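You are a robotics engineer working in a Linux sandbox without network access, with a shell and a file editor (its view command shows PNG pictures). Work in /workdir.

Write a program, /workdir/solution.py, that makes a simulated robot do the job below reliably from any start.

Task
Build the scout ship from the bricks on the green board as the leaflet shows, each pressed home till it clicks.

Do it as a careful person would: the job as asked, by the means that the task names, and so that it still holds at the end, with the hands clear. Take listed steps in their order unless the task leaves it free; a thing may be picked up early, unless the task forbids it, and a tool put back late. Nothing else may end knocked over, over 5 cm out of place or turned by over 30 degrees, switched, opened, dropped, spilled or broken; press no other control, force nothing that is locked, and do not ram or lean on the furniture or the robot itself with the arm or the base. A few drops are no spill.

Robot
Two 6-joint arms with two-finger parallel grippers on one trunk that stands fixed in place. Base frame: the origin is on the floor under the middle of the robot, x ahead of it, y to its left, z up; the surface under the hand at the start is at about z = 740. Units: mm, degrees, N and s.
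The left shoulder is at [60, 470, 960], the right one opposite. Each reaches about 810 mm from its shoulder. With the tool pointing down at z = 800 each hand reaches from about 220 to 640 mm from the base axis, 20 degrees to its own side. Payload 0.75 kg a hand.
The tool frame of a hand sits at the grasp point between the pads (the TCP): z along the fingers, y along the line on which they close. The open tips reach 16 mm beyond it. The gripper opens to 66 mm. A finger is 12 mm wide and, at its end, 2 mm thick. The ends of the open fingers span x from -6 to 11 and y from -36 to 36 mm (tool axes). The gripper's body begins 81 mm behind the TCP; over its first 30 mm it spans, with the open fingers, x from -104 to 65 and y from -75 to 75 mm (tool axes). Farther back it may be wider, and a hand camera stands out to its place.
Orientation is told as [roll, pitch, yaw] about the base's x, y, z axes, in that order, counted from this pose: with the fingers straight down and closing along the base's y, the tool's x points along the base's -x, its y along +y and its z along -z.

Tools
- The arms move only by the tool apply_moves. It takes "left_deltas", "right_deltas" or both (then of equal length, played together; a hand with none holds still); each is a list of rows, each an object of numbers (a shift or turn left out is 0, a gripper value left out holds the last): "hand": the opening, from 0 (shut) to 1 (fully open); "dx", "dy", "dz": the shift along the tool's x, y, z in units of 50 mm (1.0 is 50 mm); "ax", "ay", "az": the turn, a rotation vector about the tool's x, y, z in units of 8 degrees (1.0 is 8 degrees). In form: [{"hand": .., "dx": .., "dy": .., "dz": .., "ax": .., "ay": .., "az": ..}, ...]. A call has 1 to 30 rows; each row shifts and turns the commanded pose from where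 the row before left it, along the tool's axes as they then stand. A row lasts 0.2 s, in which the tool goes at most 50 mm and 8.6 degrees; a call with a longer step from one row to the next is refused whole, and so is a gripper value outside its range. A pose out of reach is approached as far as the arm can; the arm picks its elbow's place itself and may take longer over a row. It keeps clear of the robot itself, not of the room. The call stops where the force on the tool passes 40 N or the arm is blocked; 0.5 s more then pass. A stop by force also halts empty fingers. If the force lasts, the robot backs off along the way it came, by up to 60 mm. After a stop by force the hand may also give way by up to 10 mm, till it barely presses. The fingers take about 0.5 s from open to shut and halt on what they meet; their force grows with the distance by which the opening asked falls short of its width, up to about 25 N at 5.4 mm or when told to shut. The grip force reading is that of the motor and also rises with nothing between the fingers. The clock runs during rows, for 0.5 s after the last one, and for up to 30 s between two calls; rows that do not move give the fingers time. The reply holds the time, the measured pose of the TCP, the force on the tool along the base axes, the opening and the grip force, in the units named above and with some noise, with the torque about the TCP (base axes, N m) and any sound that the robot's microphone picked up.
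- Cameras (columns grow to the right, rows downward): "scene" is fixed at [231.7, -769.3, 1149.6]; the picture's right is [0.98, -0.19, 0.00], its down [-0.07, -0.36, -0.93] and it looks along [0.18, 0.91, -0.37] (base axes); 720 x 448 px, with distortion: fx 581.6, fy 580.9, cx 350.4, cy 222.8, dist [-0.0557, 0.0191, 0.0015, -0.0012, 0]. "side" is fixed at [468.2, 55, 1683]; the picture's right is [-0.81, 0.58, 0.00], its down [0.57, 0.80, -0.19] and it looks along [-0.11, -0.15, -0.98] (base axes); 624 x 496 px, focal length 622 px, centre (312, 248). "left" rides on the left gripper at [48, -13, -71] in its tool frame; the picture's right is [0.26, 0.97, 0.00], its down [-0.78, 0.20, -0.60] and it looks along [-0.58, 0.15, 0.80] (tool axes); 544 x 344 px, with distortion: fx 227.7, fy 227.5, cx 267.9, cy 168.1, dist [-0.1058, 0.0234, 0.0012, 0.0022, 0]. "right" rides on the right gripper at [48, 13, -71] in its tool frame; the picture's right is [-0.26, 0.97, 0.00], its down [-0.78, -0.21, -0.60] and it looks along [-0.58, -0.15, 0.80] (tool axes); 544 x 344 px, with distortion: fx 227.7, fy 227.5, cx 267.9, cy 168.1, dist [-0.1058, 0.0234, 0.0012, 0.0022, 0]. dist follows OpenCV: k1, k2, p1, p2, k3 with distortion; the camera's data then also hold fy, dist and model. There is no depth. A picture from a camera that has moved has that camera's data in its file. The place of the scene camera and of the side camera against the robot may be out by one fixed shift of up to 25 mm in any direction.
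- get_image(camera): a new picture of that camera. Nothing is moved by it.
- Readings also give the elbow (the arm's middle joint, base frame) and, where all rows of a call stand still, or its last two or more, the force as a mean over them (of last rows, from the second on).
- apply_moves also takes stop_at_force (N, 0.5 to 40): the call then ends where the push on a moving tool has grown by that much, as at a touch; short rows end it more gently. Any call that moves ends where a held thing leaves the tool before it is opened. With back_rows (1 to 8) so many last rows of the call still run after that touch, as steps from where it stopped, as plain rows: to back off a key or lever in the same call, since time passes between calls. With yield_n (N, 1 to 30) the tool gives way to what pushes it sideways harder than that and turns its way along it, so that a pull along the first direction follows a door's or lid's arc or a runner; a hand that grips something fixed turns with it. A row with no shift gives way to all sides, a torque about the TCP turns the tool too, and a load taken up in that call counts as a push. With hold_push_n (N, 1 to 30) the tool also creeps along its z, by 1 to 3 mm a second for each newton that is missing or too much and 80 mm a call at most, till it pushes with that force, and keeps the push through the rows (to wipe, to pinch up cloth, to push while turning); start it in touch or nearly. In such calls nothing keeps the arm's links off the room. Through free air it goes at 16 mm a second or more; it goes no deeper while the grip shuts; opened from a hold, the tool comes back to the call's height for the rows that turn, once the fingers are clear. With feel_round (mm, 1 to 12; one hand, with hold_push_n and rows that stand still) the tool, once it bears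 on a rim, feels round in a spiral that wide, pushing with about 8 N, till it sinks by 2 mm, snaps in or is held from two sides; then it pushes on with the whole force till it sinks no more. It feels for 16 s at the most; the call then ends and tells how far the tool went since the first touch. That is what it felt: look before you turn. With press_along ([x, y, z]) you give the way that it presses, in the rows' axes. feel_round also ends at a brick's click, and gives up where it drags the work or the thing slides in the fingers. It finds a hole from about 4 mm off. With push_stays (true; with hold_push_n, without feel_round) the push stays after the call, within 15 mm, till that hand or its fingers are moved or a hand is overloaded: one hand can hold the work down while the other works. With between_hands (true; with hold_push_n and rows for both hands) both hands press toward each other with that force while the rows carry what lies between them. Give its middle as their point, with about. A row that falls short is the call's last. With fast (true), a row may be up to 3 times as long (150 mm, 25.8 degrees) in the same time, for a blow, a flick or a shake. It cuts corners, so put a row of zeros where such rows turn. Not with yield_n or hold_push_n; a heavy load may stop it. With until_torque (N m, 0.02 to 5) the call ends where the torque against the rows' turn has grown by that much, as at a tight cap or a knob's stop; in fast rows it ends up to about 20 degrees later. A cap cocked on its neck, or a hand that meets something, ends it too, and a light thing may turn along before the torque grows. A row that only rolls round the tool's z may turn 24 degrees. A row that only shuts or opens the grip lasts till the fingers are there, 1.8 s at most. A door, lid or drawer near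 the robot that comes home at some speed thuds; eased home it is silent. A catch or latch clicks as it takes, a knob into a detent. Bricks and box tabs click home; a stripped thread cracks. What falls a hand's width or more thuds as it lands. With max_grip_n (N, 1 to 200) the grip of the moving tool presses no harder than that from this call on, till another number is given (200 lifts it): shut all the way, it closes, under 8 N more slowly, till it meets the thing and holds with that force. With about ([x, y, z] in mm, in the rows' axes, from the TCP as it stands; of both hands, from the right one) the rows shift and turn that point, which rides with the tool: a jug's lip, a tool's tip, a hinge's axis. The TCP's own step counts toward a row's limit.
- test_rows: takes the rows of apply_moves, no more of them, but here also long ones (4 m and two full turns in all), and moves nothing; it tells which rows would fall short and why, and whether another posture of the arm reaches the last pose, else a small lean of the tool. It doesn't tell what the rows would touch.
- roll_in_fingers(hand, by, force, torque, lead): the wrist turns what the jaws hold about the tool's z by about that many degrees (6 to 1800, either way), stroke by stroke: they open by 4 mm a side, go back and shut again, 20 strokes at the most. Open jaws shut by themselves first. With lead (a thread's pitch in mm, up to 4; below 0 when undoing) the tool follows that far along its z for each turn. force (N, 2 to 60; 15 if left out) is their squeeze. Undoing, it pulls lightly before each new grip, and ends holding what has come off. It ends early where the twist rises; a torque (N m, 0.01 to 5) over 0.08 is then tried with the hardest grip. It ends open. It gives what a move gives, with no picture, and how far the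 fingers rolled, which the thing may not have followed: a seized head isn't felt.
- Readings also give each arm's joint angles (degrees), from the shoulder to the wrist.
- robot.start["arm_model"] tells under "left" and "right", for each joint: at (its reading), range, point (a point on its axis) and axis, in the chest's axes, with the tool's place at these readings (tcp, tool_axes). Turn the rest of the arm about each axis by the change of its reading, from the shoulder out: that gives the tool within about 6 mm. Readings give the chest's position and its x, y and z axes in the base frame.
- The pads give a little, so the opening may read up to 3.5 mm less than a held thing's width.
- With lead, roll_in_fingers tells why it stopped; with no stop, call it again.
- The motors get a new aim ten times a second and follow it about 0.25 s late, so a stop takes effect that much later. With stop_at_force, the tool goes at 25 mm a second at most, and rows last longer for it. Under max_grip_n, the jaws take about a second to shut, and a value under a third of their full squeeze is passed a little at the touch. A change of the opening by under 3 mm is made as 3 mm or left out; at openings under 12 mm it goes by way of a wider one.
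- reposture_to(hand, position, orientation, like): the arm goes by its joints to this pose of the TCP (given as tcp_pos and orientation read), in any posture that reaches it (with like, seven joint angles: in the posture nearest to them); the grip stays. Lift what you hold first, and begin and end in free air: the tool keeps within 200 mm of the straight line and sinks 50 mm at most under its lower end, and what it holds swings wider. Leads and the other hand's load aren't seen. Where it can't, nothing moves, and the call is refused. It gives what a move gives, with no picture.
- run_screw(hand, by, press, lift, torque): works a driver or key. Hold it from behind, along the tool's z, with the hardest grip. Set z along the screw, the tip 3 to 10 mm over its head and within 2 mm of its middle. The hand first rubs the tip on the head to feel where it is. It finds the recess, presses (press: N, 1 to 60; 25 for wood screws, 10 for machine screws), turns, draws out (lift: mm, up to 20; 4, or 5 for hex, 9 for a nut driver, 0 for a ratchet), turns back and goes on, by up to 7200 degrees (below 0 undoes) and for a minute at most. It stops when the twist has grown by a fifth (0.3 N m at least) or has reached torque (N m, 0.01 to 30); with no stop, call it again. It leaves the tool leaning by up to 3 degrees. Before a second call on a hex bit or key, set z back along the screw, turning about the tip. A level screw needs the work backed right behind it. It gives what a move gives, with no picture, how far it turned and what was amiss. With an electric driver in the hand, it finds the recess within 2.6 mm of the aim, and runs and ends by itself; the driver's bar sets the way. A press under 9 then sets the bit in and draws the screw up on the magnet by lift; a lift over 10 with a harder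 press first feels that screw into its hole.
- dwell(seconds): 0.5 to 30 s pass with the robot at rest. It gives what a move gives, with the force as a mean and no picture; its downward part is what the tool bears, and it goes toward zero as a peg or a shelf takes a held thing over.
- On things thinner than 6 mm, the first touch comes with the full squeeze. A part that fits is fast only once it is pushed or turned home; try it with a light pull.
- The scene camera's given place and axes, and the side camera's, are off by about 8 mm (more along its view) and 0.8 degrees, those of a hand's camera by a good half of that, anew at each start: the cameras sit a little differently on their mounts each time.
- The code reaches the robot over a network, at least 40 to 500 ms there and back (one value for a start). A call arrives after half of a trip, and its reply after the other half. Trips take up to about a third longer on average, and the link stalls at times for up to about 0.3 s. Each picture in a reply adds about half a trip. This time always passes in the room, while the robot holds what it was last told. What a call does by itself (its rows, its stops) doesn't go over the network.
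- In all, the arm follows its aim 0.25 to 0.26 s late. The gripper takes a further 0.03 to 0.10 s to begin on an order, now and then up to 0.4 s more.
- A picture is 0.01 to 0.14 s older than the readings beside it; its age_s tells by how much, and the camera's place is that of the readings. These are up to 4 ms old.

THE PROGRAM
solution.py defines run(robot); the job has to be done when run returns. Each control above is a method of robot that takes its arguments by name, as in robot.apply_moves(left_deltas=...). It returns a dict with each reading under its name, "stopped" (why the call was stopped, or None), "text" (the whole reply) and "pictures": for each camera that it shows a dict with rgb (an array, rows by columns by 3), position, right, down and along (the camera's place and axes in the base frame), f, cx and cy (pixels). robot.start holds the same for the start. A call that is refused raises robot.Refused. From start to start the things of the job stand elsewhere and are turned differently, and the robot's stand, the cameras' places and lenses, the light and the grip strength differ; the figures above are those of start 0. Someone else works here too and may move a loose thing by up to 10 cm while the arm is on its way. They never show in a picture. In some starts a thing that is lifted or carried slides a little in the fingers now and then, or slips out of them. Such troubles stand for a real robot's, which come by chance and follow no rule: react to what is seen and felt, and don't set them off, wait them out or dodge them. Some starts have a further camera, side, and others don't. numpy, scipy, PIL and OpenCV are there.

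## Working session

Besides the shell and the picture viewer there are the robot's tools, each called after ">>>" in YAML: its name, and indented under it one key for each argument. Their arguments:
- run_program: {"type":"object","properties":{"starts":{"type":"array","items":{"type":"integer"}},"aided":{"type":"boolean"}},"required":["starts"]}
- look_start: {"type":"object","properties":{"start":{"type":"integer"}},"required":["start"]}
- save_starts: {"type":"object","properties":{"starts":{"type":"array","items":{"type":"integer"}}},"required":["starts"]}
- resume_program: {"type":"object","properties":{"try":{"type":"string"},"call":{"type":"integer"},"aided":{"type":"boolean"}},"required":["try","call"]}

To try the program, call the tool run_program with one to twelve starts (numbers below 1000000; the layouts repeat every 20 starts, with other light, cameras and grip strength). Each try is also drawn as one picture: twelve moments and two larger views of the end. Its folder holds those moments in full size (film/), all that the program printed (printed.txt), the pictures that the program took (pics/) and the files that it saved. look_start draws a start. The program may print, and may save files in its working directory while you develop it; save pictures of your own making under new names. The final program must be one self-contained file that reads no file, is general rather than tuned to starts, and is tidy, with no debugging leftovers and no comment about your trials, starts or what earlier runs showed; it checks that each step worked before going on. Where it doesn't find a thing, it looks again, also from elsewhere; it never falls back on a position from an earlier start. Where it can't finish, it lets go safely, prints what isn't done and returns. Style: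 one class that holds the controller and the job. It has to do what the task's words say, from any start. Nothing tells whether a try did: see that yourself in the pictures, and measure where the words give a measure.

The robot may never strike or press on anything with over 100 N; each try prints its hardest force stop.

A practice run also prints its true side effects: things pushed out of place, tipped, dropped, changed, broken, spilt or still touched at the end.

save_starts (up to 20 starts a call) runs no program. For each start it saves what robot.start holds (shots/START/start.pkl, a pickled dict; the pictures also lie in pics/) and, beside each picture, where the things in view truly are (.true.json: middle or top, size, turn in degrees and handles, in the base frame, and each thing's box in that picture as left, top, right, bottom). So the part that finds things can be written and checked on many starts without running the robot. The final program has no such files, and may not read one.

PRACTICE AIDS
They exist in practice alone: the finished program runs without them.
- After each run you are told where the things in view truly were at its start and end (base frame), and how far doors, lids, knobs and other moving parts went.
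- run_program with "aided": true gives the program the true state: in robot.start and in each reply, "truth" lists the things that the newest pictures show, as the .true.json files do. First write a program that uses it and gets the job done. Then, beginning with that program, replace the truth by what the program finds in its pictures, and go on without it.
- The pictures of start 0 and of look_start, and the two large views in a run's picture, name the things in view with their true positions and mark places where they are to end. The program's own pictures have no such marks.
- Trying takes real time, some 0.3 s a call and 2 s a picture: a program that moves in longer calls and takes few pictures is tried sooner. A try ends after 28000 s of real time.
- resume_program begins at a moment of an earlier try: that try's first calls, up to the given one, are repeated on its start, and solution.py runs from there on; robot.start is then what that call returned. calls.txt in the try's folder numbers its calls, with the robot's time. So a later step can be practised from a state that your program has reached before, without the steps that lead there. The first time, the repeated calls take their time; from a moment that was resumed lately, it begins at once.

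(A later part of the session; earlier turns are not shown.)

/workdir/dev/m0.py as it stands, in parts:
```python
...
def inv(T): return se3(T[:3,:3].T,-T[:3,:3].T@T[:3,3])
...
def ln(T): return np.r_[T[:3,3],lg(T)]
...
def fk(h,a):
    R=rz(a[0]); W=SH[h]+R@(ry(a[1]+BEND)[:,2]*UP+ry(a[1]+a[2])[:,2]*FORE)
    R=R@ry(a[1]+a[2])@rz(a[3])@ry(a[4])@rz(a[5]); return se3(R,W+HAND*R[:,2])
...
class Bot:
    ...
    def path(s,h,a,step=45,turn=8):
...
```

```bash
cd /workdir; cat dev/e4.py; cat dev/v0.py; cat dev/fing.py
```

```text
def run(robot):
    b=Bot(robot); rng=np.random.default_rng(int(robot.start['left_tcp_pos'][0]*10))
    things=robot.start['truth']; T={t['name']:t for t in things}
    B=T['building board']; by=np.radians(B['yaw']+90); fw=np.array([np.cos(by),np.sin(by),0]); Bc=np.array(B['centre'])
    plate=np.array(T['grey base plate']['centre'])
    def clear(Tt):
        P=ap(Tt,HULL)
        return ((P-Bc)@fw<115+(P[:,2]-740)*.5).all() and ((P[:,0]>205)|(P[:,2]>850)).all() and P[:,2].min()>768
    def view(h,p,yaw,d,off=(6,0),tilt=(0,0)):
        rad=p-SH[h]; rad[2]=0; rad/=np.linalg.norm(rad)
        for dy in(0,30,-30,60,-60,90,-90):
          for lean in range(0,40,5):
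            R=rv(np.cross(rad,[0,0,1])*lean)@rz(yaw+dy)@ry(tilt[1])@rx(tilt[0])@DOWN
            Tt=se3(R,p-R@[off[0],off[1],d]); a=ik(h,Tt)
            if okq(a) and a[2]>35 and clear(Tt): return a
    def goto(h,a,hand=None,n=3):
        A=b.pose(h); Z=fk(h,a)
        if np.linalg.norm(A[:2,3]-Z[:2,3])>60 or abs(a[5]-b.aim[h][5])>100:
            for X in(A,Z):
                q=ik(h,se3(p=[0,0,max(0,850-X[2,3])])@X)
                if q is not None and q[1]<69 and X[2,3]<845: b.send(h,q,'lift')
        b.servo(h,a,n,hand=hand)
    home={h:ik(h,se3(DOWN,[300,s*400,1000])) for h,s in(('left',1),('right',-1))}
    dist=lambda h,p:np.linalg.norm((p-SH[h])[:2])
    for h,o in(('right','left'),('left','right')):
        b.send(o,home[o],'home')
        sg=1 if h=='right' else -1
        side=np.array([-fw[1],fw[0],0])
        for k,(u,w) in enumerate(((-90,-20),(40,-20)) if h=='right' else((170,-20),(40,-20))):
            a=view(h,Bc+side*u+fw*w,np.degrees(by),170,(40,0),(0,15))
            if a is not None: goto(h,a,n=1); b.pic(h,what='survey')
        for yaw,d,tl in((0,75,(0,0)),(60,70,(8,5)),(-60,70,(-8,5))):
            a=view(h,plate,sg*yaw,d,(0,0),tl)
            if a is not None: goto(h,a,n=1); b.pic(h,what='plate')
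        mine=[t for t in things if 'brick' in t['name'] and 'purple' not in t['name'] and dist(h,np.array(t['centre']))<dist(o,np.array(t['centre']))]
        for t in sorted(mine,key=lambda t:t['centre'][1]):
            p=np.array(t['centre']); y0=rng.uniform(-30,30)
            for yaw,d,off,w in((y0-40,50,(14,0),1),(y0+40,50,(0,0),1),(y0+40,42,(4,0),.45)):
                a=view(h,p,yaw,d,off)
                if a is not None: goto(h,a,hand=w,n=3 if w<1 else 1); b.pic(h,what=t['name'],centre=p)
        X=b.pose(h); q=ik(h,se3(p=[-20,-sg*30,70])@X)
        if q is not None: b.send(h,q,'lift',hand=1)
    pickle.dump(dict(log=b.log,start={k:v for k,v in robot.start.items()}),open('log.pkl','wb'))
    print('done',len(b.log))
import numpy as np, cv2, pickle
from scipy.spatial.transform import Rotation as Rot
def se3(R=np.eye(3),p=(0,0,0)):
    T=np.eye(4); T[:3,:3]=R; T[:3,3]=p; return T
def inv(T): return se3(T[:3,:3].T,-T[:3,:3].T@T[:3,3])
def rv(v): return cv2.Rodrigues(np.radians(np.array(v,float)))[0]
def lg(R): return np.degrees(cv2.Rodrigues(np.ascontiguousarray(R[:3,:3]))[0].ravel())
def ex(x): return se3(rv(x[3:]),x[:3])
def ln(T): return np.r_[T[:3,3],lg(T)]
def ap(T,P): return P@T[:3,:3].T+T[:3,3]
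def ortho(M):
    u,_,v=np.linalg.svd(M); return u@v
class View:
    def __init__(s,pic):
        s.rgb=pic['rgb']; s.im=pic['rgb'].astype(np.float32)
        s.f=np.array([pic['f'],pic.get('fy',pic['f'])]); s.c=np.array([pic['cx'],pic['cy']]); s.d=np.array(pic.get('dist',np.zeros(5)),float)
        s.T=se3(ortho(np.array([pic['right'],pic['down'],pic['along']]).T),pic['position'])
    def px(s,P):
        z=np.maximum(P[...,2],1e-3); x=P[...,0]/z; y=P[...,1]/z; r=np.minimum(x*x+y*y,4); k1,k2,p1,p2,k3=s.d
        g=1+r*(k1+r*(k2+r*k3))
        return np.stack([x*g+2*p1*x*y+p2*(r+2*x*x),y*g+p1*(r+2*y*y)+2*p2*x*y],-1)*s.f+s.c
def samp(im,uv):
    sh=uv.shape[:-1]; u=uv.reshape(-1,sh[-1],2).astype(np.float32)
    o=cv2.remap(im,u,None,cv2.INTER_LINEAR,borderMode=cv2.BORDER_REPLICATE); return o.reshape(sh+im.shape[2:])
def green(v):
    l=np.log(cv2.GaussianBlur(v.im,(0,0),0.6)+6); g=l[...,1]-0.75*l[...,0]-0.25*l[...,2]
    ok=v.im.max(2)>60
    m=np.median(g[ok&(g>np.percentile(g[ok],92)-0.12)])
    return g-m
def coarse(v,C,p0,rad=60):
    g=green(v); k=2.
    xs=np.arange(-rad-60,rad+60,k); G=np.stack(np.meshgrid(xs,xs),-1)
    P=np.concatenate([G+p0[:2],np.full(G.shape[:2]+(1,),p0[2])],-1); uv=v.px(ap(inv(C),P))
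    a=samp(g,uv); br=samp(v.im,uv).max(-1)
    ok=(uv[...,0]>0)&(uv[...,0]<543)&(uv[...,1]>0)&(uv[...,1]<343)&(br>55)
    grey=np.exp(-((a+0.35)/0.13)**2)*ok; gr=(a>-0.12)*ok
    best=(-1e9,)
    t=np.arange(-58,58.1,k); X,Y=np.meshgrid(t,t)
    for y in range(0,180,4):
        c,s=np.cos(np.radians(y)),np.sin(np.radians(y)); d=np.maximum(abs(c*X+s*Y)-40,abs(-s*X+c*Y)-32)
        ins=(d<0).astype(np.float32); ring=((d>0)&(d<8)).astype(np.float32)
        sc=cv2.matchTemplate((grey-gr).astype(np.float32),ins-ring,cv2.TM_CCORR)
        i,j=np.unravel_index(sc.argmax(),sc.shape)
        if sc[i,j]>best[0]: best=(sc[i,j],xs[j+len(t)//2],xs[i+len(t)//2],y)
    return se3(rv([0,0,best[3]]),p0+[best[1],best[2],0])
def fit_outline(v,M,M0,ranges=(8,6,4,3,2,2,2)):
    # M plate->cam ; plate frame origin at top face centre
    g=green(v); hx,hy=39.9,31.9
    cs=np.array([[hx,hy],[-hx,hy],[-hx,-hy],[hx,-hy]])
    for L in ranges:
        eye=inv(M)[:3,3]; P=[];D=[];N=[]
        for a,b in zip(cs,np.roll(cs,-1,0)):
            n=int(np.linalg.norm(b-a)/2); d=(b-a)/np.linalg.norm(b-a); o=np.array([d[1],-d[0]])
            z=-3.2 if (eye[:2]-a)@o>0 else 0
            for t in (np.arange(n)+.5)/n: P.append([*(a+(b-a)*t),z]); D.append([*d,0]); N.append([*o,0])
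        P=np.array(P);D=np.array(D);N=np.array(N)
        uv=v.px(ap(M,P)); t=v.px(ap(M,P+D))-uv; t/=np.linalg.norm(t,axis=1)[:,None]; n=np.c_[t[:,1],-t[:,0]]
        n*=np.sign(((v.px(ap(M,P+N))-uv)*n).sum(1))[:,None]
        o=np.arange(-L-1,L+1.01,.5)
        pts=uv[:,None,None]+o[None,:,None,None]*n[:,None,None]+np.arange(-2,2.1)[None,None,:,None]*t[:,None,None]
        pr=samp(g,pts).mean(2); br=samp(v.im,pts).mean(2).max(-1)
        gr=pr[:,2:]-pr[:,:-2]; k=gr[:,1:-1].argmax(1)+1; i=np.arange(len(k))
        a,b,c=gr[i,k-1],gr[i,k],gr[i,k+1]; off=o[k+1]+.25*np.clip((a-c)/np.minimum(a-2*b+c,-1e-6),-1,1)
        ok=(b>0.04)&(br.min(1)>45)&(uv[:,0]>3)&(uv[:,0]<540)&(uv[:,1]>3)&(uv[:,1]<340)
        tgt=uv+off[:,None]*n
        for it in range(4):
            u=v.px(ap(M,P)); r=((tgt-u)*n).sum(1)
            J=np.stack([((v.px(ap(M@ex(e*.01),P))-u)*n).sum(1)/.01 for e in np.eye(6)],1)
            w=ok/(1+(r/(L/6))**2)**2/0.4**2
            W0=np.diag(1/np.array([30,30,30,5,5,5.])**2)
            H=J.T@(J*w[:,None])+W0; M=M@ex(np.linalg.solve(H,J.T@(w*r)+W0@ln(inv(M)@M0)))
    inl=ok&(abs(r)<1)
    return M,H,inl.mean(),np.sqrt(np.mean(r[inl]**2)),uv,inl
import sys; sys.path.insert(0,'dev')
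from v0 import *; from grid import *
from scipy.optimize import least_squares
MOUNT={'right':ex(np.array([48.15,12.9,-71.1,-25.68,-33.38,100.8])),'left':ex(np.array([48.05,-12.7,-71.8,-31.15,-23.97,72.43]))}
def fpts(g,w):
    xa,xb,y0,t,dx1,dy1,dx2,dy2,dz=g; P=[];D=[];N=[]
    for s in(-1,1):
        y=s*(w/2+y0); A=np.array([xa,y,16]); B=np.array([xb,y,16+dz]); Ao=A+[0,s*t,0]
        for k in np.linspace(.2,.8,7): P.append(A+(B-A)*k); D.append(B-A); N.append([0,0,1])
        d=np.array([dx1,s*dy1,-1])
        for k in np.linspace(2,28,14): P.append(Ao+d*k); D.append(d); N.append([1,s*.3,.4])
        d=np.array([-dx2,s*dy2,-1])
        for k in np.linspace(2,28,14): P.append(B+d*k); D.append(d); N.append([-1,-s*.3,.4])
    D=np.array(D); return np.array(P),D/np.linalg.norm(D,axis=1)[:,None],np.array(N,float)
def mount(h,x): return se3(rv(x[3:])@MOUNT[h][:3,:3],MOUNT[h][:3,3]+x[:3])
def proj(v,h,x,g,w):
    P,D,N=fpts(g,w); M=inv(mount(h,x)); uv=v.px(ap(M,P)); t=v.px(ap(M,P+D*.5))-uv; t/=np.linalg.norm(t,axis=1)[:,None]; n=np.c_[t[:,1],-t[:,0]]
    sg=np.r_[[1]*7,[-1]*14,[1]*14]; n*=np.r_[-sg,sg][:,None]*np.r_[[1]*7,[-1]*28,[1]*7,[-1]*28][:,None]*0+1
    # outward = away from the finger's middle
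    for k,s in enumerate((-1,1)):
        c=uv[35*k:35*k+35].mean(0); sl=slice(35*k,35*k+35); n[sl]*=np.sign(((uv[sl]-c)*n[sl]).sum(1))[:,None]
    return uv,t,n
def meas(v,uv,t,n,L):
    o=np.arange(-L-1,L+1.01,.5); pts=uv[:,None,None]+o[None,:,None,None]*n[:,None,None]+np.arange(-1,1.1)[None,None,:,None]*t[:,None,None]
    pr=samp(v.g,pts).mean(2); gr=pr[:,2:]-pr[:,:-2]; k=gr[:,1:-1].argmax(1)+1; i=np.arange(len(k))
    a,b,c=gr[i,k-1],gr[i,k],gr[i,k+1]; off=o[k+1]+.25*np.clip((a-c)/np.minimum(a-2*b+c,-1e-6),-1,1)
    return uv+off[:,None]*n,(b>10)&(pr[:,0]<100)
cams=[]
for s in range(20):
    d=pickle.load(open(f'shots/{s}/start.pkl','rb'))
    for h in('right','left'):
        vs=[(View(d['pictures'][h]),d[h+'_grip_width'])]
        if s in(4,6,9):
            D=pickle.load(open(f'dev/cal{s}.pkl','rb')); vs+=[(View(e['pic']),e[h+'_grip_width']) for e in D['log'] if e['tag']=='w' and e['h']==h and e[h+'_grip_width']>10]
        for v,w in vs: v.g=v.im.mean(2)
        cams.append(dict(s=s,h=h,vs=vs,x=np.zeros(6)))
g=np.array([5,-4,0,1.5,.25,.3,.5,.03,0])
for c in cams:
    v,w=c['vs'][0]; dk=cv2.GaussianBlur(np.clip(v.g,40,110),(0,0),1.5); best=-1e9
    for dz in(-8,-4,0,4,8):
        x=np.r_[MOUNT[c['h']][:3,2]*dz,0,0,0]; uv,t,n=proj(v,c['h'],x,g,w)
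        S=np.stack(np.meshgrid(np.arange(-30,31.),np.arange(-30,31.)),-1).reshape(-1,1,2)
        sc=(samp(dk,S+uv+2.5*n)-samp(dk,S+uv-2.5*n)).sum(1)
        if sc.max()>best: best=sc.max(); d=S[sc.argmax(),0]; c['x']=x-np.r_[MOUNT[c['h']][:3,:2]@d*(96-dz)/227,0,0,0]
SD=np.array([3,3,3,.4,.4,.4])
for L in(8,6,4,3,2,2):
    for c in cams:
        c['m']=[]
        for v,w in c['vs']:
            uv,t,n=proj(v,c['h'],c['x'],g,w); tg,ok=meas(v,uv,t,n,L); c['m'].append((tg,ok))
    def res(c,x,g):
        r=[]
        for (v,w),(tg,ok) in zip(c['vs'],c['m']):
            uv,t,n=proj(v,c['h'],x,g,w); e=((tg-uv)*n).sum(1)*ok; r.append(np.sign(e)*np.sqrt(np.log1p((e/(L/4))**2))*(L/4)/.5)
        return np.r_[np.concatenate(r),x/SD]
    for it in range(4):
        n=9+6*len(cams); H=np.eye(n)*1e-6; b=np.zeros(n)
        for i,c in enumerate(cams):
            r=res(c,c['x'],g); J=np.stack([(res(c,c['x']+e[9:]*1e-3,g+e[:9]*1e-3)-r)/1e-3 for e in np.eye(15)],1)
            ix=np.r_[0:9,9+6*i:15+6*i]; H[np.ix_(ix,ix)]+=J.T@J; b[ix]-=J.T@r
        d=np.linalg.solve(H,b); g=g+d[:9]
        for i,c in enumerate(cams): c['x']=c['x']+d[9+6*i:15+6*i]
    print(L,g.round(3))
print(np.sqrt(np.diag(np.linalg.inv(H)))[:15].round(3))
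ims=[]
for c in cams:
    r=res(c,c['x'],g); print(c['s'],c['h'],c['x'].round(2),round(r[:-6].std()*.5,2),c['m'][0][1].mean().round(2))
    if c['s'] in(0,6,7):
      for v,w in c['vs']:
        im=up(v.rgb[70:250,150:400,::-1],2.4)
        for u in proj(v,c['h'],c['x'],g,w)[0]: cv2.circle(im,tuple(np.round((u-[150,70]+.5)*2.4-.5).astype(int)),1,(0,0,255),-1)
        ims.append(im)
print(np.array([c['x'] for c in cams]).std(0))
cv2.imwrite('view/a.png',grid(ims,3))
```

>>> run_program:
  starts: [0,1,2]
  aided: true

```text
start 0: the program ran to its end; ended at 121 s after 106 calls; force stops 0; side effects: none; picture: runs/005_start0/film.png
truly, at the start (base frame, mm): grey base plate middle [361.0, -111.0, 750.0], turned 82.0 degrees; white two-by-four brick middle [393.0, -221.0, 754.0], turned 28.0 degrees; yellow two-by-two brick middle [310.0, 10.0, 748.0], turned 104.0 degrees; orange two-by-two sloped brick middle [352.0, -30.0, 754.0], turned -169.0 degrees; blue two-by-two sloped brick middle [415.0, 157.0, 746.0], turned 103.0 degrees; blue two-by-two sloped brick middle [389.0, -29.0, 754.0], turned 103.0 degrees; white two-by-three brick middle [400.0, 8.0, 754.0], turned -159.0 degrees; black two-by-two sloped brick middle [445.0, -225.0, 754.0], turned 122.0 degrees; red two-by-two sloped brick middle [467.0, -61.0, 754.0], turned 83.0 degrees; purple two-by-two brick middle [356.0, 41.0, 754.0], turned -86.0 degrees; building board middle [430.0, -110.0, 744.0], turned -90.0 degrees; scout ship leaflet middle [708.0, -94.0, 873.0], turned -92.0 degrees
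truly, at the end (base frame, mm): grey base plate middle [361.0, -111.0, 750.0], turned 82.0 degrees; white two-by-four brick middle [393.0, -221.0, 754.0], turned 28.0 degrees; yellow two-by-two brick middle [310.0, 10.0, 748.0], turned 104.0 degrees; orange two-by-two sloped brick middle [352.0, -30.0, 754.0], turned -169.0 degrees; blue two-by-two sloped brick middle [415.0, 157.0, 746.0], turned 103.0 degrees; blue two-by-two sloped brick middle [389.0, -29.0, 754.0], turned 103.0 degrees; white two-by-three brick middle [400.0, 8.0, 754.0], turned -159.0 degrees; black two-by-two sloped brick middle [445.0, -225.0, 754.0], turned 122.0 degrees; red two-by-two sloped brick middle [467.0, -61.0, 754.0], turned 83.0 degrees; purple two-by-two brick middle [356.0, 41.0, 754.0], turned -86.0 degrees; building board middle [430.0, -110.0, 744.0], turned -90.0 degrees; scout ship leaflet middle [708.0, -94.0, 873.0], turned -92.0 degrees
done 106

start 1: the program ran to its end; ended at 121 s after 108 calls; force stops 0; side effects: none; picture: runs/005_start1/film.png
truly, at the start (base frame, mm): grey base plate middle [331.0, -110.0, 750.0], turned -89.0 degrees; white two-by-four brick middle [256.0, -66.0, 748.0], turned -87.0 degrees; yellow two-by-two brick middle [277.0, 87.0, 753.0], turned -19.0 degrees; orange two-by-two sloped brick middle [436.0, -183.0, 754.0], turned 158.0 degrees; blue two-by-two sloped brick middle [350.0, 140.0, 746.0], turned 96.0 degrees; blue two-by-two sloped brick middle [428.0, -78.0, 754.0], turned -95.0 degrees; white two-by-three brick middle [360.0, -6.0, 754.0], turned 146.0 degrees; black two-by-two sloped brick middle [335.0, -217.0, 754.0], turned 72.0 degrees; red two-by-two sloped brick middle [375.0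, -181.0, 754.0], turned 141.0 degrees; purple two-by-two brick middle [306.0, 40.0, 754.0], turned -86.0 degrees; building board middle [380.0, -110.0, 744.0], turned -90.0 degrees; scout ship leaflet middle [656.0, -58.0, 873.0], turned -79.0 degrees
truly, at the end (base frame, mm): grey base plate middle [331.0, -110.0, 750.0], turned -89.0 degrees; white two-by-four brick middle [256.0, -66.0, 748.0], turned -87.0 degrees; yellow two-by-two brick middle [277.0, 87.0, 753.0], turned -19.0 degrees; orange two-by-two sloped brick middle [436.0, -183.0, 754.0], turned 158.0 degrees; blue two-by-two sloped brick middle [350.0, 140.0, 746.0], turned 96.0 degrees; blue two-by-two sloped brick middle [428.0, -78.0, 754.0], turned -95.0 degrees; white two-by-three brick middle [360.0, -6.0, 754.0], turned 146.0 degrees; black two-by-two sloped brick middle [335.0, -217.0, 754.0], turned 72.0 degrees; red two-by-two sloped brick middle [375.0, -181.0, 754.0], turned 141.0 degrees; purple two-by-two brick middle [306.0, 40.0, 754.0], turned -86.0 degrees; building board middle [380.0, -110.0, 744.0], turned -90.0 degrees; scout ship leaflet middle [656.0, -58.0, 873.0], turned -79.0 degrees
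done 108

start 2: the program ran to its end; ended at 160 s after 108 calls; force stops 0; side effects: none; picture: runs/005_start2/film.png
truly, at the start (base frame, mm): grey base plate middle [425.0, 24.0, 750.0], turned 160.0 degrees; white two-by-four brick middle [509.0, -129.0, 754.0], turned -116.0 degrees; yellow two-by-two brick middle [347.0, 171.0, 746.0], turned -168.0 degrees; orange two-by-two sloped brick middle [417.0, -52.0, 754.0], turned 127.0 degrees; blue two-by-two sloped brick middle [438.0, 262.0, 746.0], turned -82.0 degrees; blue two-by-two sloped brick middle [530.0, 55.0, 754.0], turned 64.0 degrees; white two-by-three brick middle [405.0, -116.0, 754.0], turned -88.0 degrees; black two-by-two sloped brick middle [468.0, 104.0, 754.0], turned 90.0 degrees; red two-by-two sloped brick middle [535.0, -31.0, 754.0], turned 133.0 degrees; purple two-by-two brick middle [406.0, 140.0, 754.0], turned -86.0 degrees; building board middle [480.0, -10.0, 744.0], turned -90.0 degrees
truly, at the end (base frame, mm): grey base plate middle [425.0, 24.0, 750.0], turned 160.0 degrees; white two-by-four brick middle [509.0, -129.0, 754.0], turned -116.0 degrees; yellow two-by-two brick middle [347.0, 171.0, 746.0], turned -168.0 degrees; orange two-by-two sloped brick middle [417.0, -52.0, 754.0], turned 127.0 degrees; blue two-by-two sloped brick middle [438.0, 262.0, 746.0], turned -82.0 degrees; blue two-by-two sloped brick middle [530.0, 55.0, 754.0], turned 64.0 degrees; white two-by-three brick middle [405.0, -116.0, 754.0], turned -88.0 degrees; black two-by-two sloped brick middle [494.0, 57.0, 754.0], turned 89.0 degrees; red two-by-two sloped brick middle [535.0, -31.0, 754.0], turned 133.0 degrees; purple two-by-two brick middle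 [406.0, 140.0, 754.0], turned -86.0 degrees; building board middle [480.0, -10.0, 744.0], turned -90.0 degrees; scout ship leaflet middle [759.0, 8.0, 873.0], turned -85.0 degrees
done 108
```

>>> run_program:
  starts: [3,4,5,6,7,8,10,14,16]
  aided: true

```text
start 3: the program ran to its end; ended at 134 s after 106 calls; force stops 0; side effects: none; picture: runs/006_start3/film.png
truly, at the start (base frame, mm): grey base plate middle [431.0, -10.0, 750.0], turned -89.0 degrees; white two-by-four brick middle [458.0, -117.0, 754.0], turned -91.0 degrees; yellow two-by-two brick middle [476.0, 173.0, 754.0], turned -170.0 degrees; orange two-by-two sloped brick middle [509.0, -9.0, 754.0], turned 88.0 degrees; blue two-by-two sloped brick middle [577.0, 124.0, 754.0], turned 55.0 degrees; blue two-by-two sloped brick middle [515.0, -42.0, 754.0], turned -132.0 degrees; white two-by-three brick middle [368.0, -68.0, 751.0], turned 3.0 degrees; black two-by-two sloped brick middle [394.0, 85.0, 754.0], turned -128.0 degrees; red two-by-two sloped brick middle [457.0, 66.0, 754.0], turned -37.0 degrees; purple two-by-two brick middle [406.0, 140.0, 754.0], turned -86.0 degrees; building board middle [480.0, -10.0, 744.0], turned -90.0 degrees
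truly, at the end (base frame, mm): grey base plate middle [431.0, -10.0, 750.0], turned -89.0 degrees; white two-by-four brick middle [458.0, -117.0, 754.0], turned -91.0 degrees; yellow two-by-two brick middle [476.0, 173.0, 754.0], turned -170.0 degrees; orange two-by-two sloped brick middle [509.0, -9.0, 754.0], turned 88.0 degrees; blue two-by-two sloped brick middle [577.0, 124.0, 754.0], turned 55.0 degrees; blue two-by-two sloped brick middle [515.0, -42.0, 754.0], turned -132.0 degrees; white two-by-three brick middle [368.0, -68.0, 751.0], turned 3.0 degrees; black two-by-two sloped brick middle [394.0, 85.0, 754.0], turned -128.0 degrees; red two-by-two sloped brick middle [457.0, 66.0, 754.0], turned -37.0 degrees; purple two-by-two brick middle [406.0, 140.0, 754.0], turned -86.0 degrees; building board middle [480.0, -10.0, 744.0], turned -90.0 degrees; scout ship leaflet middle [767.0, -45.0, 873.0], turned -92.0 degrees
done 106

start 4: the program ran to its end; ended at 157 s after 106 calls; force stops 0; side effects: none; picture: runs/006_start4/film.png
truly, at the start (base frame, mm): grey base plate middle [332.0, -123.0, 750.0], turned -88.0 degrees; white two-by-four brick middle [257.0, -106.0, 748.0], turned 83.0 degrees; yellow two-by-two brick middle [346.0, 133.0, 746.0], turned 146.0 degrees; orange two-by-two sloped brick middle [363.0, -38.0, 754.0], turned -56.0 degrees; blue two-by-two sloped brick middle [296.0, 100.0, 746.0], turned 74.0 degrees; blue two-by-two sloped brick middle [428.0, -196.0, 754.0], turned 31.0 degrees; white two-by-three brick middle [261.0, -153.0, 749.0], turned 109.0 degrees; black two-by-two sloped brick middle [279.0, -50.0, 754.0], turned -36.0 degrees; red two-by-two sloped brick middle [324.0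, -55.0, 754.0], turned 3.0 degrees; building board middle [381.0, -123.0, 744.0], turned -90.0 degrees; purple two-by-two brick middle [306.0, 27.0, 754.0], turned -86.0 degrees; scout ship leaflet middle [634.0, -158.0, 873.0], turned -83.0 degrees
truly, at the end (base frame, mm): grey base plate middle [332.0, -123.0, 750.0], turned -88.0 degrees; white two-by-four brick middle [225.0, -58.0, 748.0], turned 78.0 degrees; yellow two-by-two brick middle [346.0, 133.0, 746.0], turned 146.0 degrees; orange two-by-two sloped brick middle [363.0, -38.0, 754.0], turned -56.0 degrees; blue two-by-two sloped brick middle [296.0, 100.0, 746.0], turned 74.0 degrees; blue two-by-two sloped brick middle [428.0, -196.0, 754.0], turned 31.0 degrees; white two-by-three brick middle [261.0, -153.0, 749.0], turned 109.0 degrees; black two-by-two sloped brick middle [279.0, -50.0, 754.0], turned -36.0 degrees; red two-by-two sloped brick middle [324.0, -55.0, 754.0], turned 3.0 degrees; purple two-by-two brick middle [306.0, 27.0, 754.0], turned -86.0 degrees; building board middle [381.0, -123.0, 744.0], turned -90.0 degrees; scout ship leaflet middle [634.0, -158.0, 873.0], turned -83.0 degrees
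done 106

start 5: the program ran to its end; ended at 120 s after 110 calls; force stops 0; side effects: none; picture: runs/006_start5/film.png
truly, at the start (base frame, mm): grey base plate middle [381.0, 40.0, 750.0], turned -89.0 degrees; white two-by-four brick middle [445.0, -78.0, 754.0], turned 59.0 degrees; yellow two-by-two brick middle [280.0, 163.0, 746.0], turned -129.0 degrees; orange two-by-two sloped brick middle [490.0, 46.0, 754.0], turned -144.0 degrees; blue two-by-two sloped brick middle [449.0, 231.0, 754.0], turned -35.0 degrees; blue two-by-two sloped brick middle [408.0, 122.0, 754.0], turned 105.0 degrees; white two-by-three brick middle [308.0, 75.0, 749.0], turned 127.0 degrees; black two-by-two sloped brick middle [459.0, 145.0, 754.0], turned 95.0 degrees; red two-by-two sloped brick middle [446.0, 16.0, 754.0], turned -49.0 degrees; purple two-by-two brick middle [356.0, 190.0, 754.0], turned -86.0 degrees; building board middle [430.0, 40.0, 744.0], turned -90.0 degrees; scout ship leaflet middle [686.0, 138.0, 873.0], turned -81.0 degrees
truly, at the end (base frame, mm): grey base plate middle [381.0, 40.0, 750.0], turned -89.0 degrees; white two-by-four brick middle [445.0, -78.0, 754.0], turned 59.0 degrees; yellow two-by-two brick middle [280.0, 163.0, 746.0], turned -129.0 degrees; orange two-by-two sloped brick middle [490.0, 46.0, 754.0], turned -144.0 degrees; blue two-by-two sloped brick middle [449.0, 231.0, 754.0], turned -35.0 degrees; blue two-by-two sloped brick middle [408.0, 122.0, 754.0], turned 105.0 degrees; white two-by-three brick middle [246.0, 92.0, 746.0], turned 137.0 degrees; black two-by-two sloped brick middle [459.0, 145.0, 754.0], turned 95.0 degrees; red two-by-two sloped brick middle [446.0, 16.0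, 754.0], turned -49.0 degrees; purple two-by-two brick middle [356.0, 190.0, 754.0], turned -86.0 degrees; building board middle [430.0, 40.0, 744.0], turned -90.0 degrees; scout ship leaflet middle [686.0, 138.0, 873.0], turned -81.0 degrees
done 110

start 6: the program ran to its end; ended at 123 s after 108 calls; force stops 0; side effects: none; picture: runs/006_start6/film.png
truly, at the start (base frame, mm): grey base plate middle [381.0, -60.0, 750.0], turned -89.0 degrees; white two-by-four brick middle [344.0, -130.0, 754.0], turned 118.0 degrees; yellow two-by-two brick middle [338.0, 172.0, 746.0], turned -28.0 degrees; orange two-by-two sloped brick middle [389.0, 13.0, 754.0], turned 39.0 degrees; blue two-by-two sloped brick middle [423.0, 149.0, 749.0], turned 115.0 degrees; blue two-by-two sloped brick middle [479.0, -93.0, 754.0], turned 77.0 degrees; white two-by-three brick middle [319.0, -83.0, 752.0], turned -150.0 degrees; black two-by-two sloped brick middle [414.0, 48.0, 754.0], turned -38.0 degrees; red two-by-two sloped brick middle [472.0, -132.0, 754.0], turned 28.0 degrees; purple two-by-two brick middle [356.0, 90.0, 754.0], turned -86.0 degrees; building board middle [430.0, -60.0, 744.0], turned -90.0 degrees; scout ship leaflet middle [698.0, -124.0, 873.0], turned -96.0 degrees
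truly, at the end (base frame, mm): grey base plate middle [381.0, -60.0, 750.0], turned -89.0 degrees; white two-by-four brick middle [344.0, -130.0, 754.0], turned 118.0 degrees; yellow two-by-two brick middle [338.0, 172.0, 746.0], turned -28.0 degrees; orange two-by-two sloped brick middle [389.0, 13.0, 754.0], turned 39.0 degrees; blue two-by-two sloped brick middle [423.0, 149.0, 749.0], turned 115.0 degrees; blue two-by-two sloped brick middle [479.0, -93.0, 754.0], turned 77.0 degrees; white two-by-three brick middle [319.0, -83.0, 752.0], turned -150.0 degrees; black two-by-two sloped brick middle [414.0, 48.0, 754.0], turned -38.0 degrees; red two-by-two sloped brick middle [472.0, -132.0, 754.0], turned 28.0 degrees; purple two-by-two brick middle [356.0, 90.0, 754.0], turned -86.0 degrees; building board middle [430.0, -60.0, 744.0], turned -90.0 degrees
done 108

start 7: the program ran to its end; ended at 151 s after 112 calls; force stops 0; side effects: none; picture: runs/006_start7/film.png
truly, at the start (base frame, mm): grey base plate middle [331.0, -110.0, 750.0], turned -89.0 degrees; white two-by-four brick middle [384.0, -221.0, 754.0], turned 171.0 degrees; yellow two-by-two brick middle [366.0, 133.0, 746.0], turned 92.0 degrees; orange two-by-two sloped brick middle [397.0, -123.0, 754.0], turned -13.0 degrees; blue two-by-two sloped brick middle [428.0, 165.0, 746.0], turned -166.0 degrees; blue two-by-two sloped brick middle [372.0, -38.0, 754.0], turned -158.0 degrees; white two-by-three brick middle [269.0, -3.0, 752.0], turned 66.0 degrees; black two-by-two sloped brick middle [267.0, -65.0, 751.0], turned -127.0 degrees; red two-by-two sloped brick middle [440.0, -173.0, 754.0], turned 22.0 degrees; purple two-by-two brick middle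 [306.0, 40.0, 754.0], turned -86.0 degrees; building board middle [380.0, -110.0, 744.0], turned -90.0 degrees; scout ship leaflet middle [636.0, -217.0, 873.0], turned -82.0 degrees
truly, at the end (base frame, mm): grey base plate middle [331.0, -110.0, 750.0], turned -89.0 degrees; white two-by-four brick middle [384.0, -221.0, 754.0], turned 171.0 degrees; yellow two-by-two brick middle [366.0, 133.0, 746.0], turned 92.0 degrees; orange two-by-two sloped brick middle [397.0, -123.0, 754.0], turned -13.0 degrees; blue two-by-two sloped brick middle [428.0, 165.0, 746.0], turned -166.0 degrees; blue two-by-two sloped brick middle [466.0, -71.0, 754.0], turned -166.0 degrees; white two-by-three brick middle [269.0, -3.0, 752.0], turned 66.0 degrees; black two-by-two sloped brick middle [267.0, -65.0, 751.0], turned -127.0 degrees; red two-by-two sloped brick middle [440.0, -173.0, 754.0], turned 22.0 degrees; purple two-by-two brick middle [306.0, 40.0, 754.0], turned -86.0 degrees; building board middle [380.0, -110.0, 744.0], turned -90.0 degrees; scout ship leaflet middle [636.0, -217.0, 873.0], turned -82.0 degrees
done 112

start 8: the program ran to its end; ended at 117 s after 104 calls; force stops 0; side effects: none; picture: runs/006_start8/film.png
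truly, at the start (base frame, mm): grey base plate middle [331.0, -110.0, 750.0], turned -89.0 degrees; white two-by-four brick middle [393.0, -227.0, 754.0], turned -95.0 degrees; yellow two-by-two brick middle [406.0, 95.0, 750.0], turned 138.0 degrees; orange two-by-two sloped brick middle [441.0, -50.0, 754.0], turned 55.0 degrees; blue two-by-two sloped brick middle [302.0, 160.0, 746.0], turned 72.0 degrees; blue two-by-two sloped brick middle [383.0, -46.0, 754.0], turned -32.0 degrees; white two-by-three brick middle [411.0, -6.0, 754.0], turned -84.0 degrees; black two-by-two sloped brick middle [258.0, -59.0, 748.0], turned 97.0 degrees; red two-by-two sloped brick middle [413.0, -188.0, 754.0], turned 179.0 degrees; building board middle [380.0, -110.0, 744.0], turned -90.0 degrees; purple two-by-two brick middle [306.0, 40.0, 754.0], turned -86.0 degrees; scout ship leaflet middle [638.0, -115.0, 873.0], turned -87.0 degrees
truly, at the end (base frame, mm): grey base plate middle [331.0, -110.0, 750.0], turned -89.0 degrees; white two-by-four brick middle [393.0, -227.0, 754.0], turned -95.0 degrees; yellow two-by-two brick middle [406.0, 95.0, 750.0], turned 138.0 degrees; orange two-by-two sloped brick middle [441.0, -50.0, 754.0], turned 55.0 degrees; blue two-by-two sloped brick middle [302.0, 160.0, 746.0], turned 72.0 degrees; blue two-by-two sloped brick middle [383.0, -46.0, 754.0], turned -32.0 degrees; white two-by-three brick middle [411.0, -6.0, 754.0], turned -84.0 degrees; black two-by-two sloped brick middle [258.0, -59.0, 748.0], turned 97.0 degrees; red two-by-two sloped brick middle [413.0, -188.0, 754.0], turned 179.0 degrees; purple two-by-two brick middle [306.0, 40.0, 754.0], turned -86.0 degrees; building board middle [380.0, -110.0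, 744.0], turned -90.0 degrees
done 104

start 10: the program ran to its end; ended at 120 s after 108 calls; force stops 0; side effects: none; picture: runs/006_start10/film.png
truly, at the start (base frame, mm): grey base plate middle [378.0, -1.0, 750.0], turned 142.0 degrees; white two-by-four brick middle [457.0, -156.0, 754.0], turned 41.0 degrees; yellow two-by-two brick middle [313.0, 130.0, 748.0], turned 7.0 degrees; orange two-by-two sloped brick middle [399.0, -118.0, 754.0], turned -39.0 degrees; blue two-by-two sloped brick middle [426.0, 177.0, 746.0], turned 66.0 degrees; blue two-by-two sloped brick middle [428.0, -74.0, 754.0], turned -114.0 degrees; white two-by-three brick middle [355.0, -166.0, 754.0], turned -88.0 degrees; black two-by-two sloped brick middle [336.0, -80.0, 754.0], turned 138.0 degrees; red two-by-two sloped brick middle [377.0, -77.0, 754.0], turned -146.0 degrees; building board middle [430.0, -60.0, 744.0], turned -90.0 degrees; purple two-by-two brick middle [356.0, 91.0, 754.0], turned -86.0 degrees; scout ship leaflet middle [664.0, -112.0, 873.0], turned -88.0 degrees
truly, at the end (base frame, mm): grey base plate middle [378.0, -1.0, 750.0], turned 142.0 degrees; white two-by-four brick middle [457.0, -156.0, 754.0], turned 41.0 degrees; yellow two-by-two brick middle [313.0, 130.0, 748.0], turned 7.0 degrees; orange two-by-two sloped brick middle [399.0, -118.0, 754.0], turned -39.0 degrees; blue two-by-two sloped brick middle [426.0, 177.0, 746.0], turned 66.0 degrees; blue two-by-two sloped brick middle [428.0, -74.0, 754.0], turned -114.0 degrees; white two-by-three brick middle [355.0, -166.0, 754.0], turned -88.0 degrees; black two-by-two sloped brick middle [336.0, -80.0, 754.0], turned 138.0 degrees; red two-by-two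 sloped brick middle [377.0, -77.0, 754.0], turned -146.0 degrees; purple two-by-two brick middle [356.0, 91.0, 754.0], turned -86.0 degrees; building board middle [430.0, -60.0, 744.0], turned -90.0 degrees; scout ship leaflet middle [664.0, -112.0, 873.0], turned -88.0 degrees
done 108

start 14: the program ran to its end; ended at 130 s after 110 calls; force stops 0; side effects: none; picture: runs/006_start14/film.png
truly, at the start (base frame, mm): grey base plate middle [298.0, -170.0, 750.0], turned -134.0 degrees; white two-by-four brick middle [241.0, -265.0, 754.0], turned -136.0 degrees; yellow two-by-two brick middle [399.0, 3.0, 754.0], turned -55.0 degrees; orange two-by-two sloped brick middle [360.0, -190.0, 754.0], turned 86.0 degrees; blue two-by-two sloped brick middle [325.0, -11.0, 743.0], turned -158.0 degrees; blue two-by-two sloped brick middle [418.0, -197.0, 754.0], turned -51.0 degrees; white two-by-three brick middle [306.0, -69.0, 750.0], turned -3.0 degrees; black two-by-two sloped brick middle [427.0, -152.0, 754.0], turned 50.0 degrees; red two-by-two sloped brick middle [346.0, -235.0, 754.0], turned -133.0 degrees; scout ship leaflet middle [487.0, -395.0, 873.0], turned -137.0 degrees; purple two-by-two brick middle [386.0, -46.0, 754.0], turned -131.0 degrees; building board middle [332.0, -205.0, 744.0], turned -135.0 degrees
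truly, at the end (base frame, mm): grey base plate middle [298.0, -170.0, 750.0], turned -134.0 degrees; white two-by-four brick middle [241.0, -265.0, 754.0], turned -136.0 degrees; yellow two-by-two brick middle [399.0, 3.0, 754.0], turned -55.0 degrees; orange two-by-two sloped brick middle [360.0, -190.0, 754.0], turned 86.0 degrees; blue two-by-two sloped brick middle [325.0, -11.0, 743.0], turned -158.0 degrees; blue two-by-two sloped brick middle [418.0, -197.0, 754.0], turned -51.0 degrees; white two-by-three brick middle [306.0, -69.0, 750.0], turned -3.0 degrees; black two-by-two sloped brick middle [427.0, -152.0, 754.0], turned 50.0 degrees; red two-by-two sloped brick middle [346.0, -235.0, 754.0], turned -133.0 degrees; purple two-by-two brick middle [386.0, -46.0, 754.0], turned -131.0 degrees; scout ship leaflet middle [487.0, -395.0, 873.0], turned -137.0 degrees; building board middle [332.0, -205.0, 744.0], turned -135.0 degrees
done 110

start 16: the program ran to its end; ended at 121 s after 108 calls; force stops 0; side effects: none; picture: runs/006_start16/film.png
truly, at the start (base frame, mm): grey base plate middle [331.0, 90.0, 750.0], turned -89.0 degrees; white two-by-four brick middle [394.0, -17.0, 754.0], turned -44.0 degrees; yellow two-by-two brick middle [427.0, 342.0, 746.0], turned 150.0 degrees; orange two-by-two sloped brick middle [388.0, 93.0, 754.0], turned 7.0 degrees; blue two-by-two sloped brick middle [324.0, 283.0, 754.0], turned -159.0 degrees; blue two-by-two sloped brick middle [434.0, 73.0, 754.0], turned 35.0 degrees; white two-by-three brick middle [257.0, -31.0, 748.0], turned -79.0 degrees; black two-by-two sloped brick middle [309.0, 182.0, 754.0], turned 174.0 degrees; red two-by-two sloped brick middle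 [376.0, 27.0, 754.0], turned -4.0 degrees; building board middle [380.0, 90.0, 744.0], turned -90.0 degrees; purple two-by-two brick middle [306.0, 240.0, 754.0], turned -86.0 degrees; scout ship leaflet middle [652.0, 141.0, 873.0], turned -80.0 degrees
truly, at the end (base frame, mm): grey base plate middle [331.0, 90.0, 750.0], turned -89.0 degrees; white two-by-four brick middle [394.0, -17.0, 754.0], turned -44.0 degrees; yellow two-by-two brick middle [427.0, 342.0, 746.0], turned 150.0 degrees; orange two-by-two sloped brick middle [388.0, 93.0, 754.0], turned 7.0 degrees; blue two-by-two sloped brick middle [324.0, 283.0, 754.0], turned -159.0 degrees; blue two-by-two sloped brick middle [434.0, 73.0, 754.0], turned 35.0 degrees; white two-by-three brick middle [210.0, 13.0, 748.0], turned -84.0 degrees; black two-by-two sloped brick middle [309.0, 182.0, 754.0], turned 174.0 degrees; red two-by-two sloped brick middle [376.0, 27.0, 754.0], turned -4.0 degrees; purple two-by-two brick middle [306.0, 240.0, 754.0], turned -86.0 degrees; building board middle [380.0, 90.0, 744.0], turned -90.0 degrees; scout ship leaflet middle [652.0, 141.0, 873.0], turned -80.0 degrees
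done 108
```

```bash
cd /workdir; du -sh runs/*; df -h . | tail -1
```

```text
8.3M	runs/002_start7
19M	runs/003_start8
34M	runs/004_start4
34M	runs/004_start6
31M	runs/004_start9
35M	runs/005_start0
34M	runs/005_start1
36M	runs/005_start2
36M	runs/006_start10
36M	runs/006_start14
36M	runs/006_start16
36M	runs/006_start3
34M	runs/006_start4
35M	runs/006_start5
35M	runs/006_start6
36M	runs/006_start7
36M	runs/006_start8
/dev/vda        252G  2.1G   80G   3% /
```

```bash
cd /workdir; cat > dev/a1.py <<'E'
import sys,glob,pickle; sys.path.insert(0,'dev')
from m0 import *
np.set_printoptions(precision=2,suppress=True,linewidth=200)
E={0:[],1:[],2:[]}; C={0:[],1:[],2:[]}
for f in sorted(glob.glob('runs/00[56]_*/log.pkl')):
    L=pickle.load(open(f,'rb'))['log']
    for i,e in enumerate(L):
        if e['tag'].startswith('servo'):
            k=int(e['tag'][-1]); E[k].append(e['q']-e['goal']); C[k].append(ln(inv(fk(e['h'],e['goal']))@fk(e['h'],e['q'])))
            if '005_start0' in f and i<70: print(e['h'][0],e['tag'],'need',e['goal']-e['q0'],'aim-goal',e['aim']-e['goal'],'err',e['q']-e['goal'],C[k][-1][:3])
for k in E:
    a=np.array(E[k]); c=np.array(C[k]); print(k,len(a),a.mean(0),a.std(0),np.percentile(abs(a),90,axis=0),c.mean(0),c.std(0))
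E
python3 dev/a1.py
```

```text
r servo0 need [-11.57  38.35 -33.96   7.21   7.88 -11.3 ] aim-goal [-0.22  0.55 -0.6   0.1   0.1  -0.15] err [-0.2   0.33 -0.64 -0.09  0.25  0.23] [-2.17 -1.1  -0.63]
r servo0 need [ 9.61  3.65 -8.77  3.85 -5.92  8.16] aim-goal [ 0.22  0.55 -0.6   0.1  -0.1   0.15] err [ 0.38  0.51 -0.96 -0.06  0.43  0.39] [1.18 3.4  0.7 ]
r servo0 need [-0.02  1.27  2.36 -0.41 -4.59  0.38] aim-goal [ 0.    0.55  0.6  -0.1  -0.1   0.15] err [-0.01  0.03 -0.13 -0.04  0.45  0.31] [ 0.4 -0.8 -0.3]
r servo0 need [ -3.78   6.02  -9.2    7.1    9.73 -66.68] aim-goal [-0.22  0.55 -0.6   0.1   0.1  -0.15] err [ 0.04  0.34 -0.61 -0.23  0.28  0.26] [-1.55 -0.79  0.01]
r servo0 need [-0.13  1.38  2.01  0.34 -4.44 -0.51] aim-goal [-0.22  0.55  0.6   0.1  -0.1  -0.15] err [-0.14  0.35 -0.11 -0.16  0.3   0.23] [-2.13 -0.41  2.26]
r servo0 need [-0.1   3.05  2.97 -0.36 -7.4  -0.3 ] aim-goal [-0.22  0.55  0.6  -0.1  -0.1  -0.15] err [ 0.    0.12  0.05  0.25  0.43 -0.16] [ 1.79 -1.42  1.2 ]
r servo0 need [  1.48  -1.27   2.1   -0.25  -1.44 -78.36] aim-goal [ 0.22 -0.55  0.6  -0.1  -0.1  -0.15] err [0.08 0.63 0.1  0.06 0.25 0.12] [2.79 1.92 5.4 ]
r servo0 need [ 0.1   0.84 -0.98 -0.06 -0.84  0.06] aim-goal [ 0.22  0.55 -0.6  -0.1  -0.1   0.  ] err [ 0.02  0.25 -0.52  0.07  0.4  -0.25] [-1.34 -0.16 -0.2 ]
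r servo1 need [-0.02 -0.25  0.52 -0.07 -0.4   0.25] aim-goal [ 0.   -0.55  0.6  -0.1  -0.1   0.15] err [ 0.05  0.24 -0.01  0.03 -0.01  0.11] [0.39 0.67 1.9 ]
r servo2 need [-0.05 -0.24  0.01 -0.03  0.01 -0.11] aim-goal [-0.22 -0.55  0.    0.    0.    0.  ] err [ 0.03  0.23 -0.08  0.06  0.3   0.07] [0.95 0.76 1.5 ]
r servo0 need [ 2.23 -7.27 11.31 -0.06 -4.49 98.45] aim-goal [ 0.22 -0.55  0.6   0.   -0.1   0.15] err [-0.04  0.56  0.03  0.31  0.18 -0.33] [ 1.07 -2.22  4.2 ]
r servo0 need [  1.92  -0.95   0.69  -0.31  -0.51 -77.78] aim-goal [ 0.22 -0.55  0.6  -0.1  -0.1  -0.15] err [ 0.21  0.36  0.18 -0.01  0.16 -0.17] [2.77 1.48 3.3 ]
r servo0 need [-0.2   1.19 -1.02  0.01 -0.87  0.18] aim-goal [-0.22  0.55 -0.6   0.   -0.1   0.15] err [-0.1   0.18 -0.67  0.14  0.29 -0.08] [-3.12 -0.39 -1.3 ]
r servo1 need [ 0.1  -0.18  0.67 -0.14 -0.29  0.08] aim-goal [ 0.22 -0.55  0.6  -0.1  -0.1   0.  ] err [ 0.06  0.22 -0.23  0.13  0.31 -0.01] [0.11 0.81 0.7 ]
r servo2 need [-0.06 -0.22  0.23 -0.13 -0.31  0.01] aim-goal [-0.22 -0.55  0.6  -0.1  -0.1   0.  ] err [ 0.06  0.19 -0.15  0.13  0.26 -0.11] [0.39 0.77 0.8 ]
r servo0 need [ 0.22  2.64  3.86 -0.05 -6.63  0.43] aim-goal [ 0.22  0.55  0.6   0.   -0.1   0.15] err [ 0.12 -0.04  1.05 -0.05 -0.39  0.22] [ 2.26 -2.67  5.  ]
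r servo0 need [  1.16  -1.8    2.59   0.05  -1.41 -78.94] aim-goal [ 0.22 -0.55  0.6   0.   -0.1  -0.15] err [ 0.13  1.39 -0.4  -0.08  0.32  0.04] [ 2.88  1.71 11.9 ]
r servo0 need [-0.05  0.52 -1.82  0.08 -0.02  0.04] aim-goal [-0.22  0.55 -0.6   0.1   0.    0.  ] err [-0.11  0.96 -1.57 -0.14  0.79  0.01] [-1.38 -1.9   1.7 ]
r servo1 need [ 0.11 -0.96  1.57  0.14 -0.79 -0.01] aim-goal [ 0.22 -0.55  0.6   0.1  -0.1   0.  ] err [ 0.01  1.06 -0.94 -0.11  0.88  0.03] [1.81 0.1  5.9 ]
r servo2 need [-0.01 -1.06  0.94  0.11 -0.88 -0.03] aim-goal [ 0.   -0.55  0.6   0.1  -0.1   0.  ] err [ 0.06  0.82 -0.4   0.01  0.5  -0.05] [2.09 1.1  6.3 ]
r servo0 need [ 0.14  2.09  3.44  0.22 -6.72  0.07] aim-goal [ 0.22  0.55  0.6   0.1  -0.1   0.  ] err [ 0.17  0.56 -0.25 -0.33  0.35  0.21] [-0.23 -1.38  3.9 ]
r servo0 need [  1.12   0.91  -2.59   0.33   1.03 -78.92] aim-goal [ 0.22  0.55 -0.6   0.1   0.1  -0.15] err [ 0.03  0.66 -1.03 -0.24  0.43  0.01] [-2.17  1.33  1.2 ]
r servo0 need [-0.32  0.68  0.11  0.24 -0.85 -0.3 ] aim-goal [-0.22  0.55  0.6   0.1  -0.1  -0.15] err [-0.22  0.64 -0.18 -0.21  0.67 -0.25] [ 0.47 -4.14  5.  ]
r servo1 need [ 0.22 -0.64  0.18  0.21 -0.67  0.25] aim-goal [ 0.22 -0.55  0.6   0.1  -0.1   0.15] err [ 0.01  0.64 -0.22 -0.27  0.34  0.01] [ 0.83 -1.79  4.9 ]
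r servo2 need [-0.01 -0.64  0.22  0.27 -0.34 -0.01] aim-goal [ 0.   -0.55  0.6   0.1  -0.1   0.  ] err [ 0.01  0.61 -0.16 -0.27  0.32  0.01] [ 0.95 -1.86  4.9 ]
r servo0 need [-4.33  2.91 -8.36  0.27  4.69 45.32] aim-goal [-0.22  0.55 -0.6   0.1   0.1   0.15] err [-0.03  0.44 -0.6  -0.21 -0.05  0.17] [-1.07  2.1   1.3 ]
r servo0 need [  1.49  -0.52   0.75   0.21  -0.02 -78.71] aim-goal [ 0.22 -0.55  0.6   0.1   0.   -0.15] err [ 0.24  0.75 -0.32 -0.19  0.31  0.33] [1.73 1.38 5.6 ]
r servo0 need [-0.3   0.88 -1.25  0.19 -0.37 -0.4 ] aim-goal [-0.22  0.55 -0.6   0.1  -0.1  -0.15] err [ 0.08  0.43 -0.38 -0.23 -0.12 -0.01] [-1.16  0.18  2.3 ]
r servo1 need [-0.08 -0.43  0.38  0.23  0.12  0.01] aim-goal [-0.22 -0.55  0.6   0.1   0.1   0.  ] err [ 0.04  0.38 -0.01 -0.18 -0.14  0.13] [ 0.53 -0.28  3.6 ]
r servo2 need [-0.04 -0.38  0.01  0.18  0.14 -0.13] aim-goal [-0.22 -0.55  0.    0.1   0.1   0.  ] err [ 0.03  0.35 -0.76 -0.16  0.74  0.12] [-0.46 -0.12 -0.4 ]
l servo0 need [-23.79  72.13 -84.79 -10.46  14.52 -23.3 ] aim-goal [-0.22  0.55 -0.6  -0.1   0.1  -0.15] err [ 0.    0.77 -1.3  -0.18  0.43  0.13] [-1.39 -1.6   0.86]
l servo0 need [ -6.48  -0.59   3.15  -4.69 -17.72  -2.25] aim-goal [-0.22 -0.55  0.6  -0.1  -0.1  -0.15] err [-0.18  0.51 -0.92 -0.05  1.36 -0.26] [3.26 0.1  1.01]
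l servo0 need [ 0.41  1.67  2.19  0.24 -3.9  -0.43] aim-goal [ 0.22  0.55  0.6   0.1  -0.1  -0.15] err [-0.02  0.35 -0.04  0.21  0.44  0.06] [1.02 3.03 3.34]
l servo0 need [-3.54  1.93 -3.15  9.15  1.6  52.85] aim-goal [-0.22  0.55 -0.6   0.1   0.1   0.15] err [ 0.06  0.64 -1.29 -0.17  0.68  0.31] [-1.3   0.05  0.36]
0 408 [-0.    0.43 -0.31  0.02  0.32  0.01] [0.16 0.42 0.64 0.27 0.38 0.23] [0.27 1.   1.16 0.44 0.81 0.38] [-0.12  0.13  2.45 -0.09  0.14  0.02] [2.04 2.06 3.25 0.48 0.44 0.19]
1 96 [-0.02  0.3  -0.17  0.01  0.25  0.  ] [0.1  0.29 0.36 0.27 0.3  0.2 ] [0.16 0.72 0.62 0.44 0.61 0.3 ] [ 0.76  0.11  1.93 -0.06  0.21  0.02] [1.28 1.43 2.44 0.35 0.37 0.13]
2 96 [-0.    0.29 -0.21 -0.01  0.28  0.01] [0.09 0.29 0.35 0.27 0.28 0.22] [0.14 0.66 0.69 0.47 0.65 0.34] [ 0.13  0.04  1.69 -0.05  0.16 -0.  ] [1.58 1.45 2.6  0.37 0.4  0.13]
```

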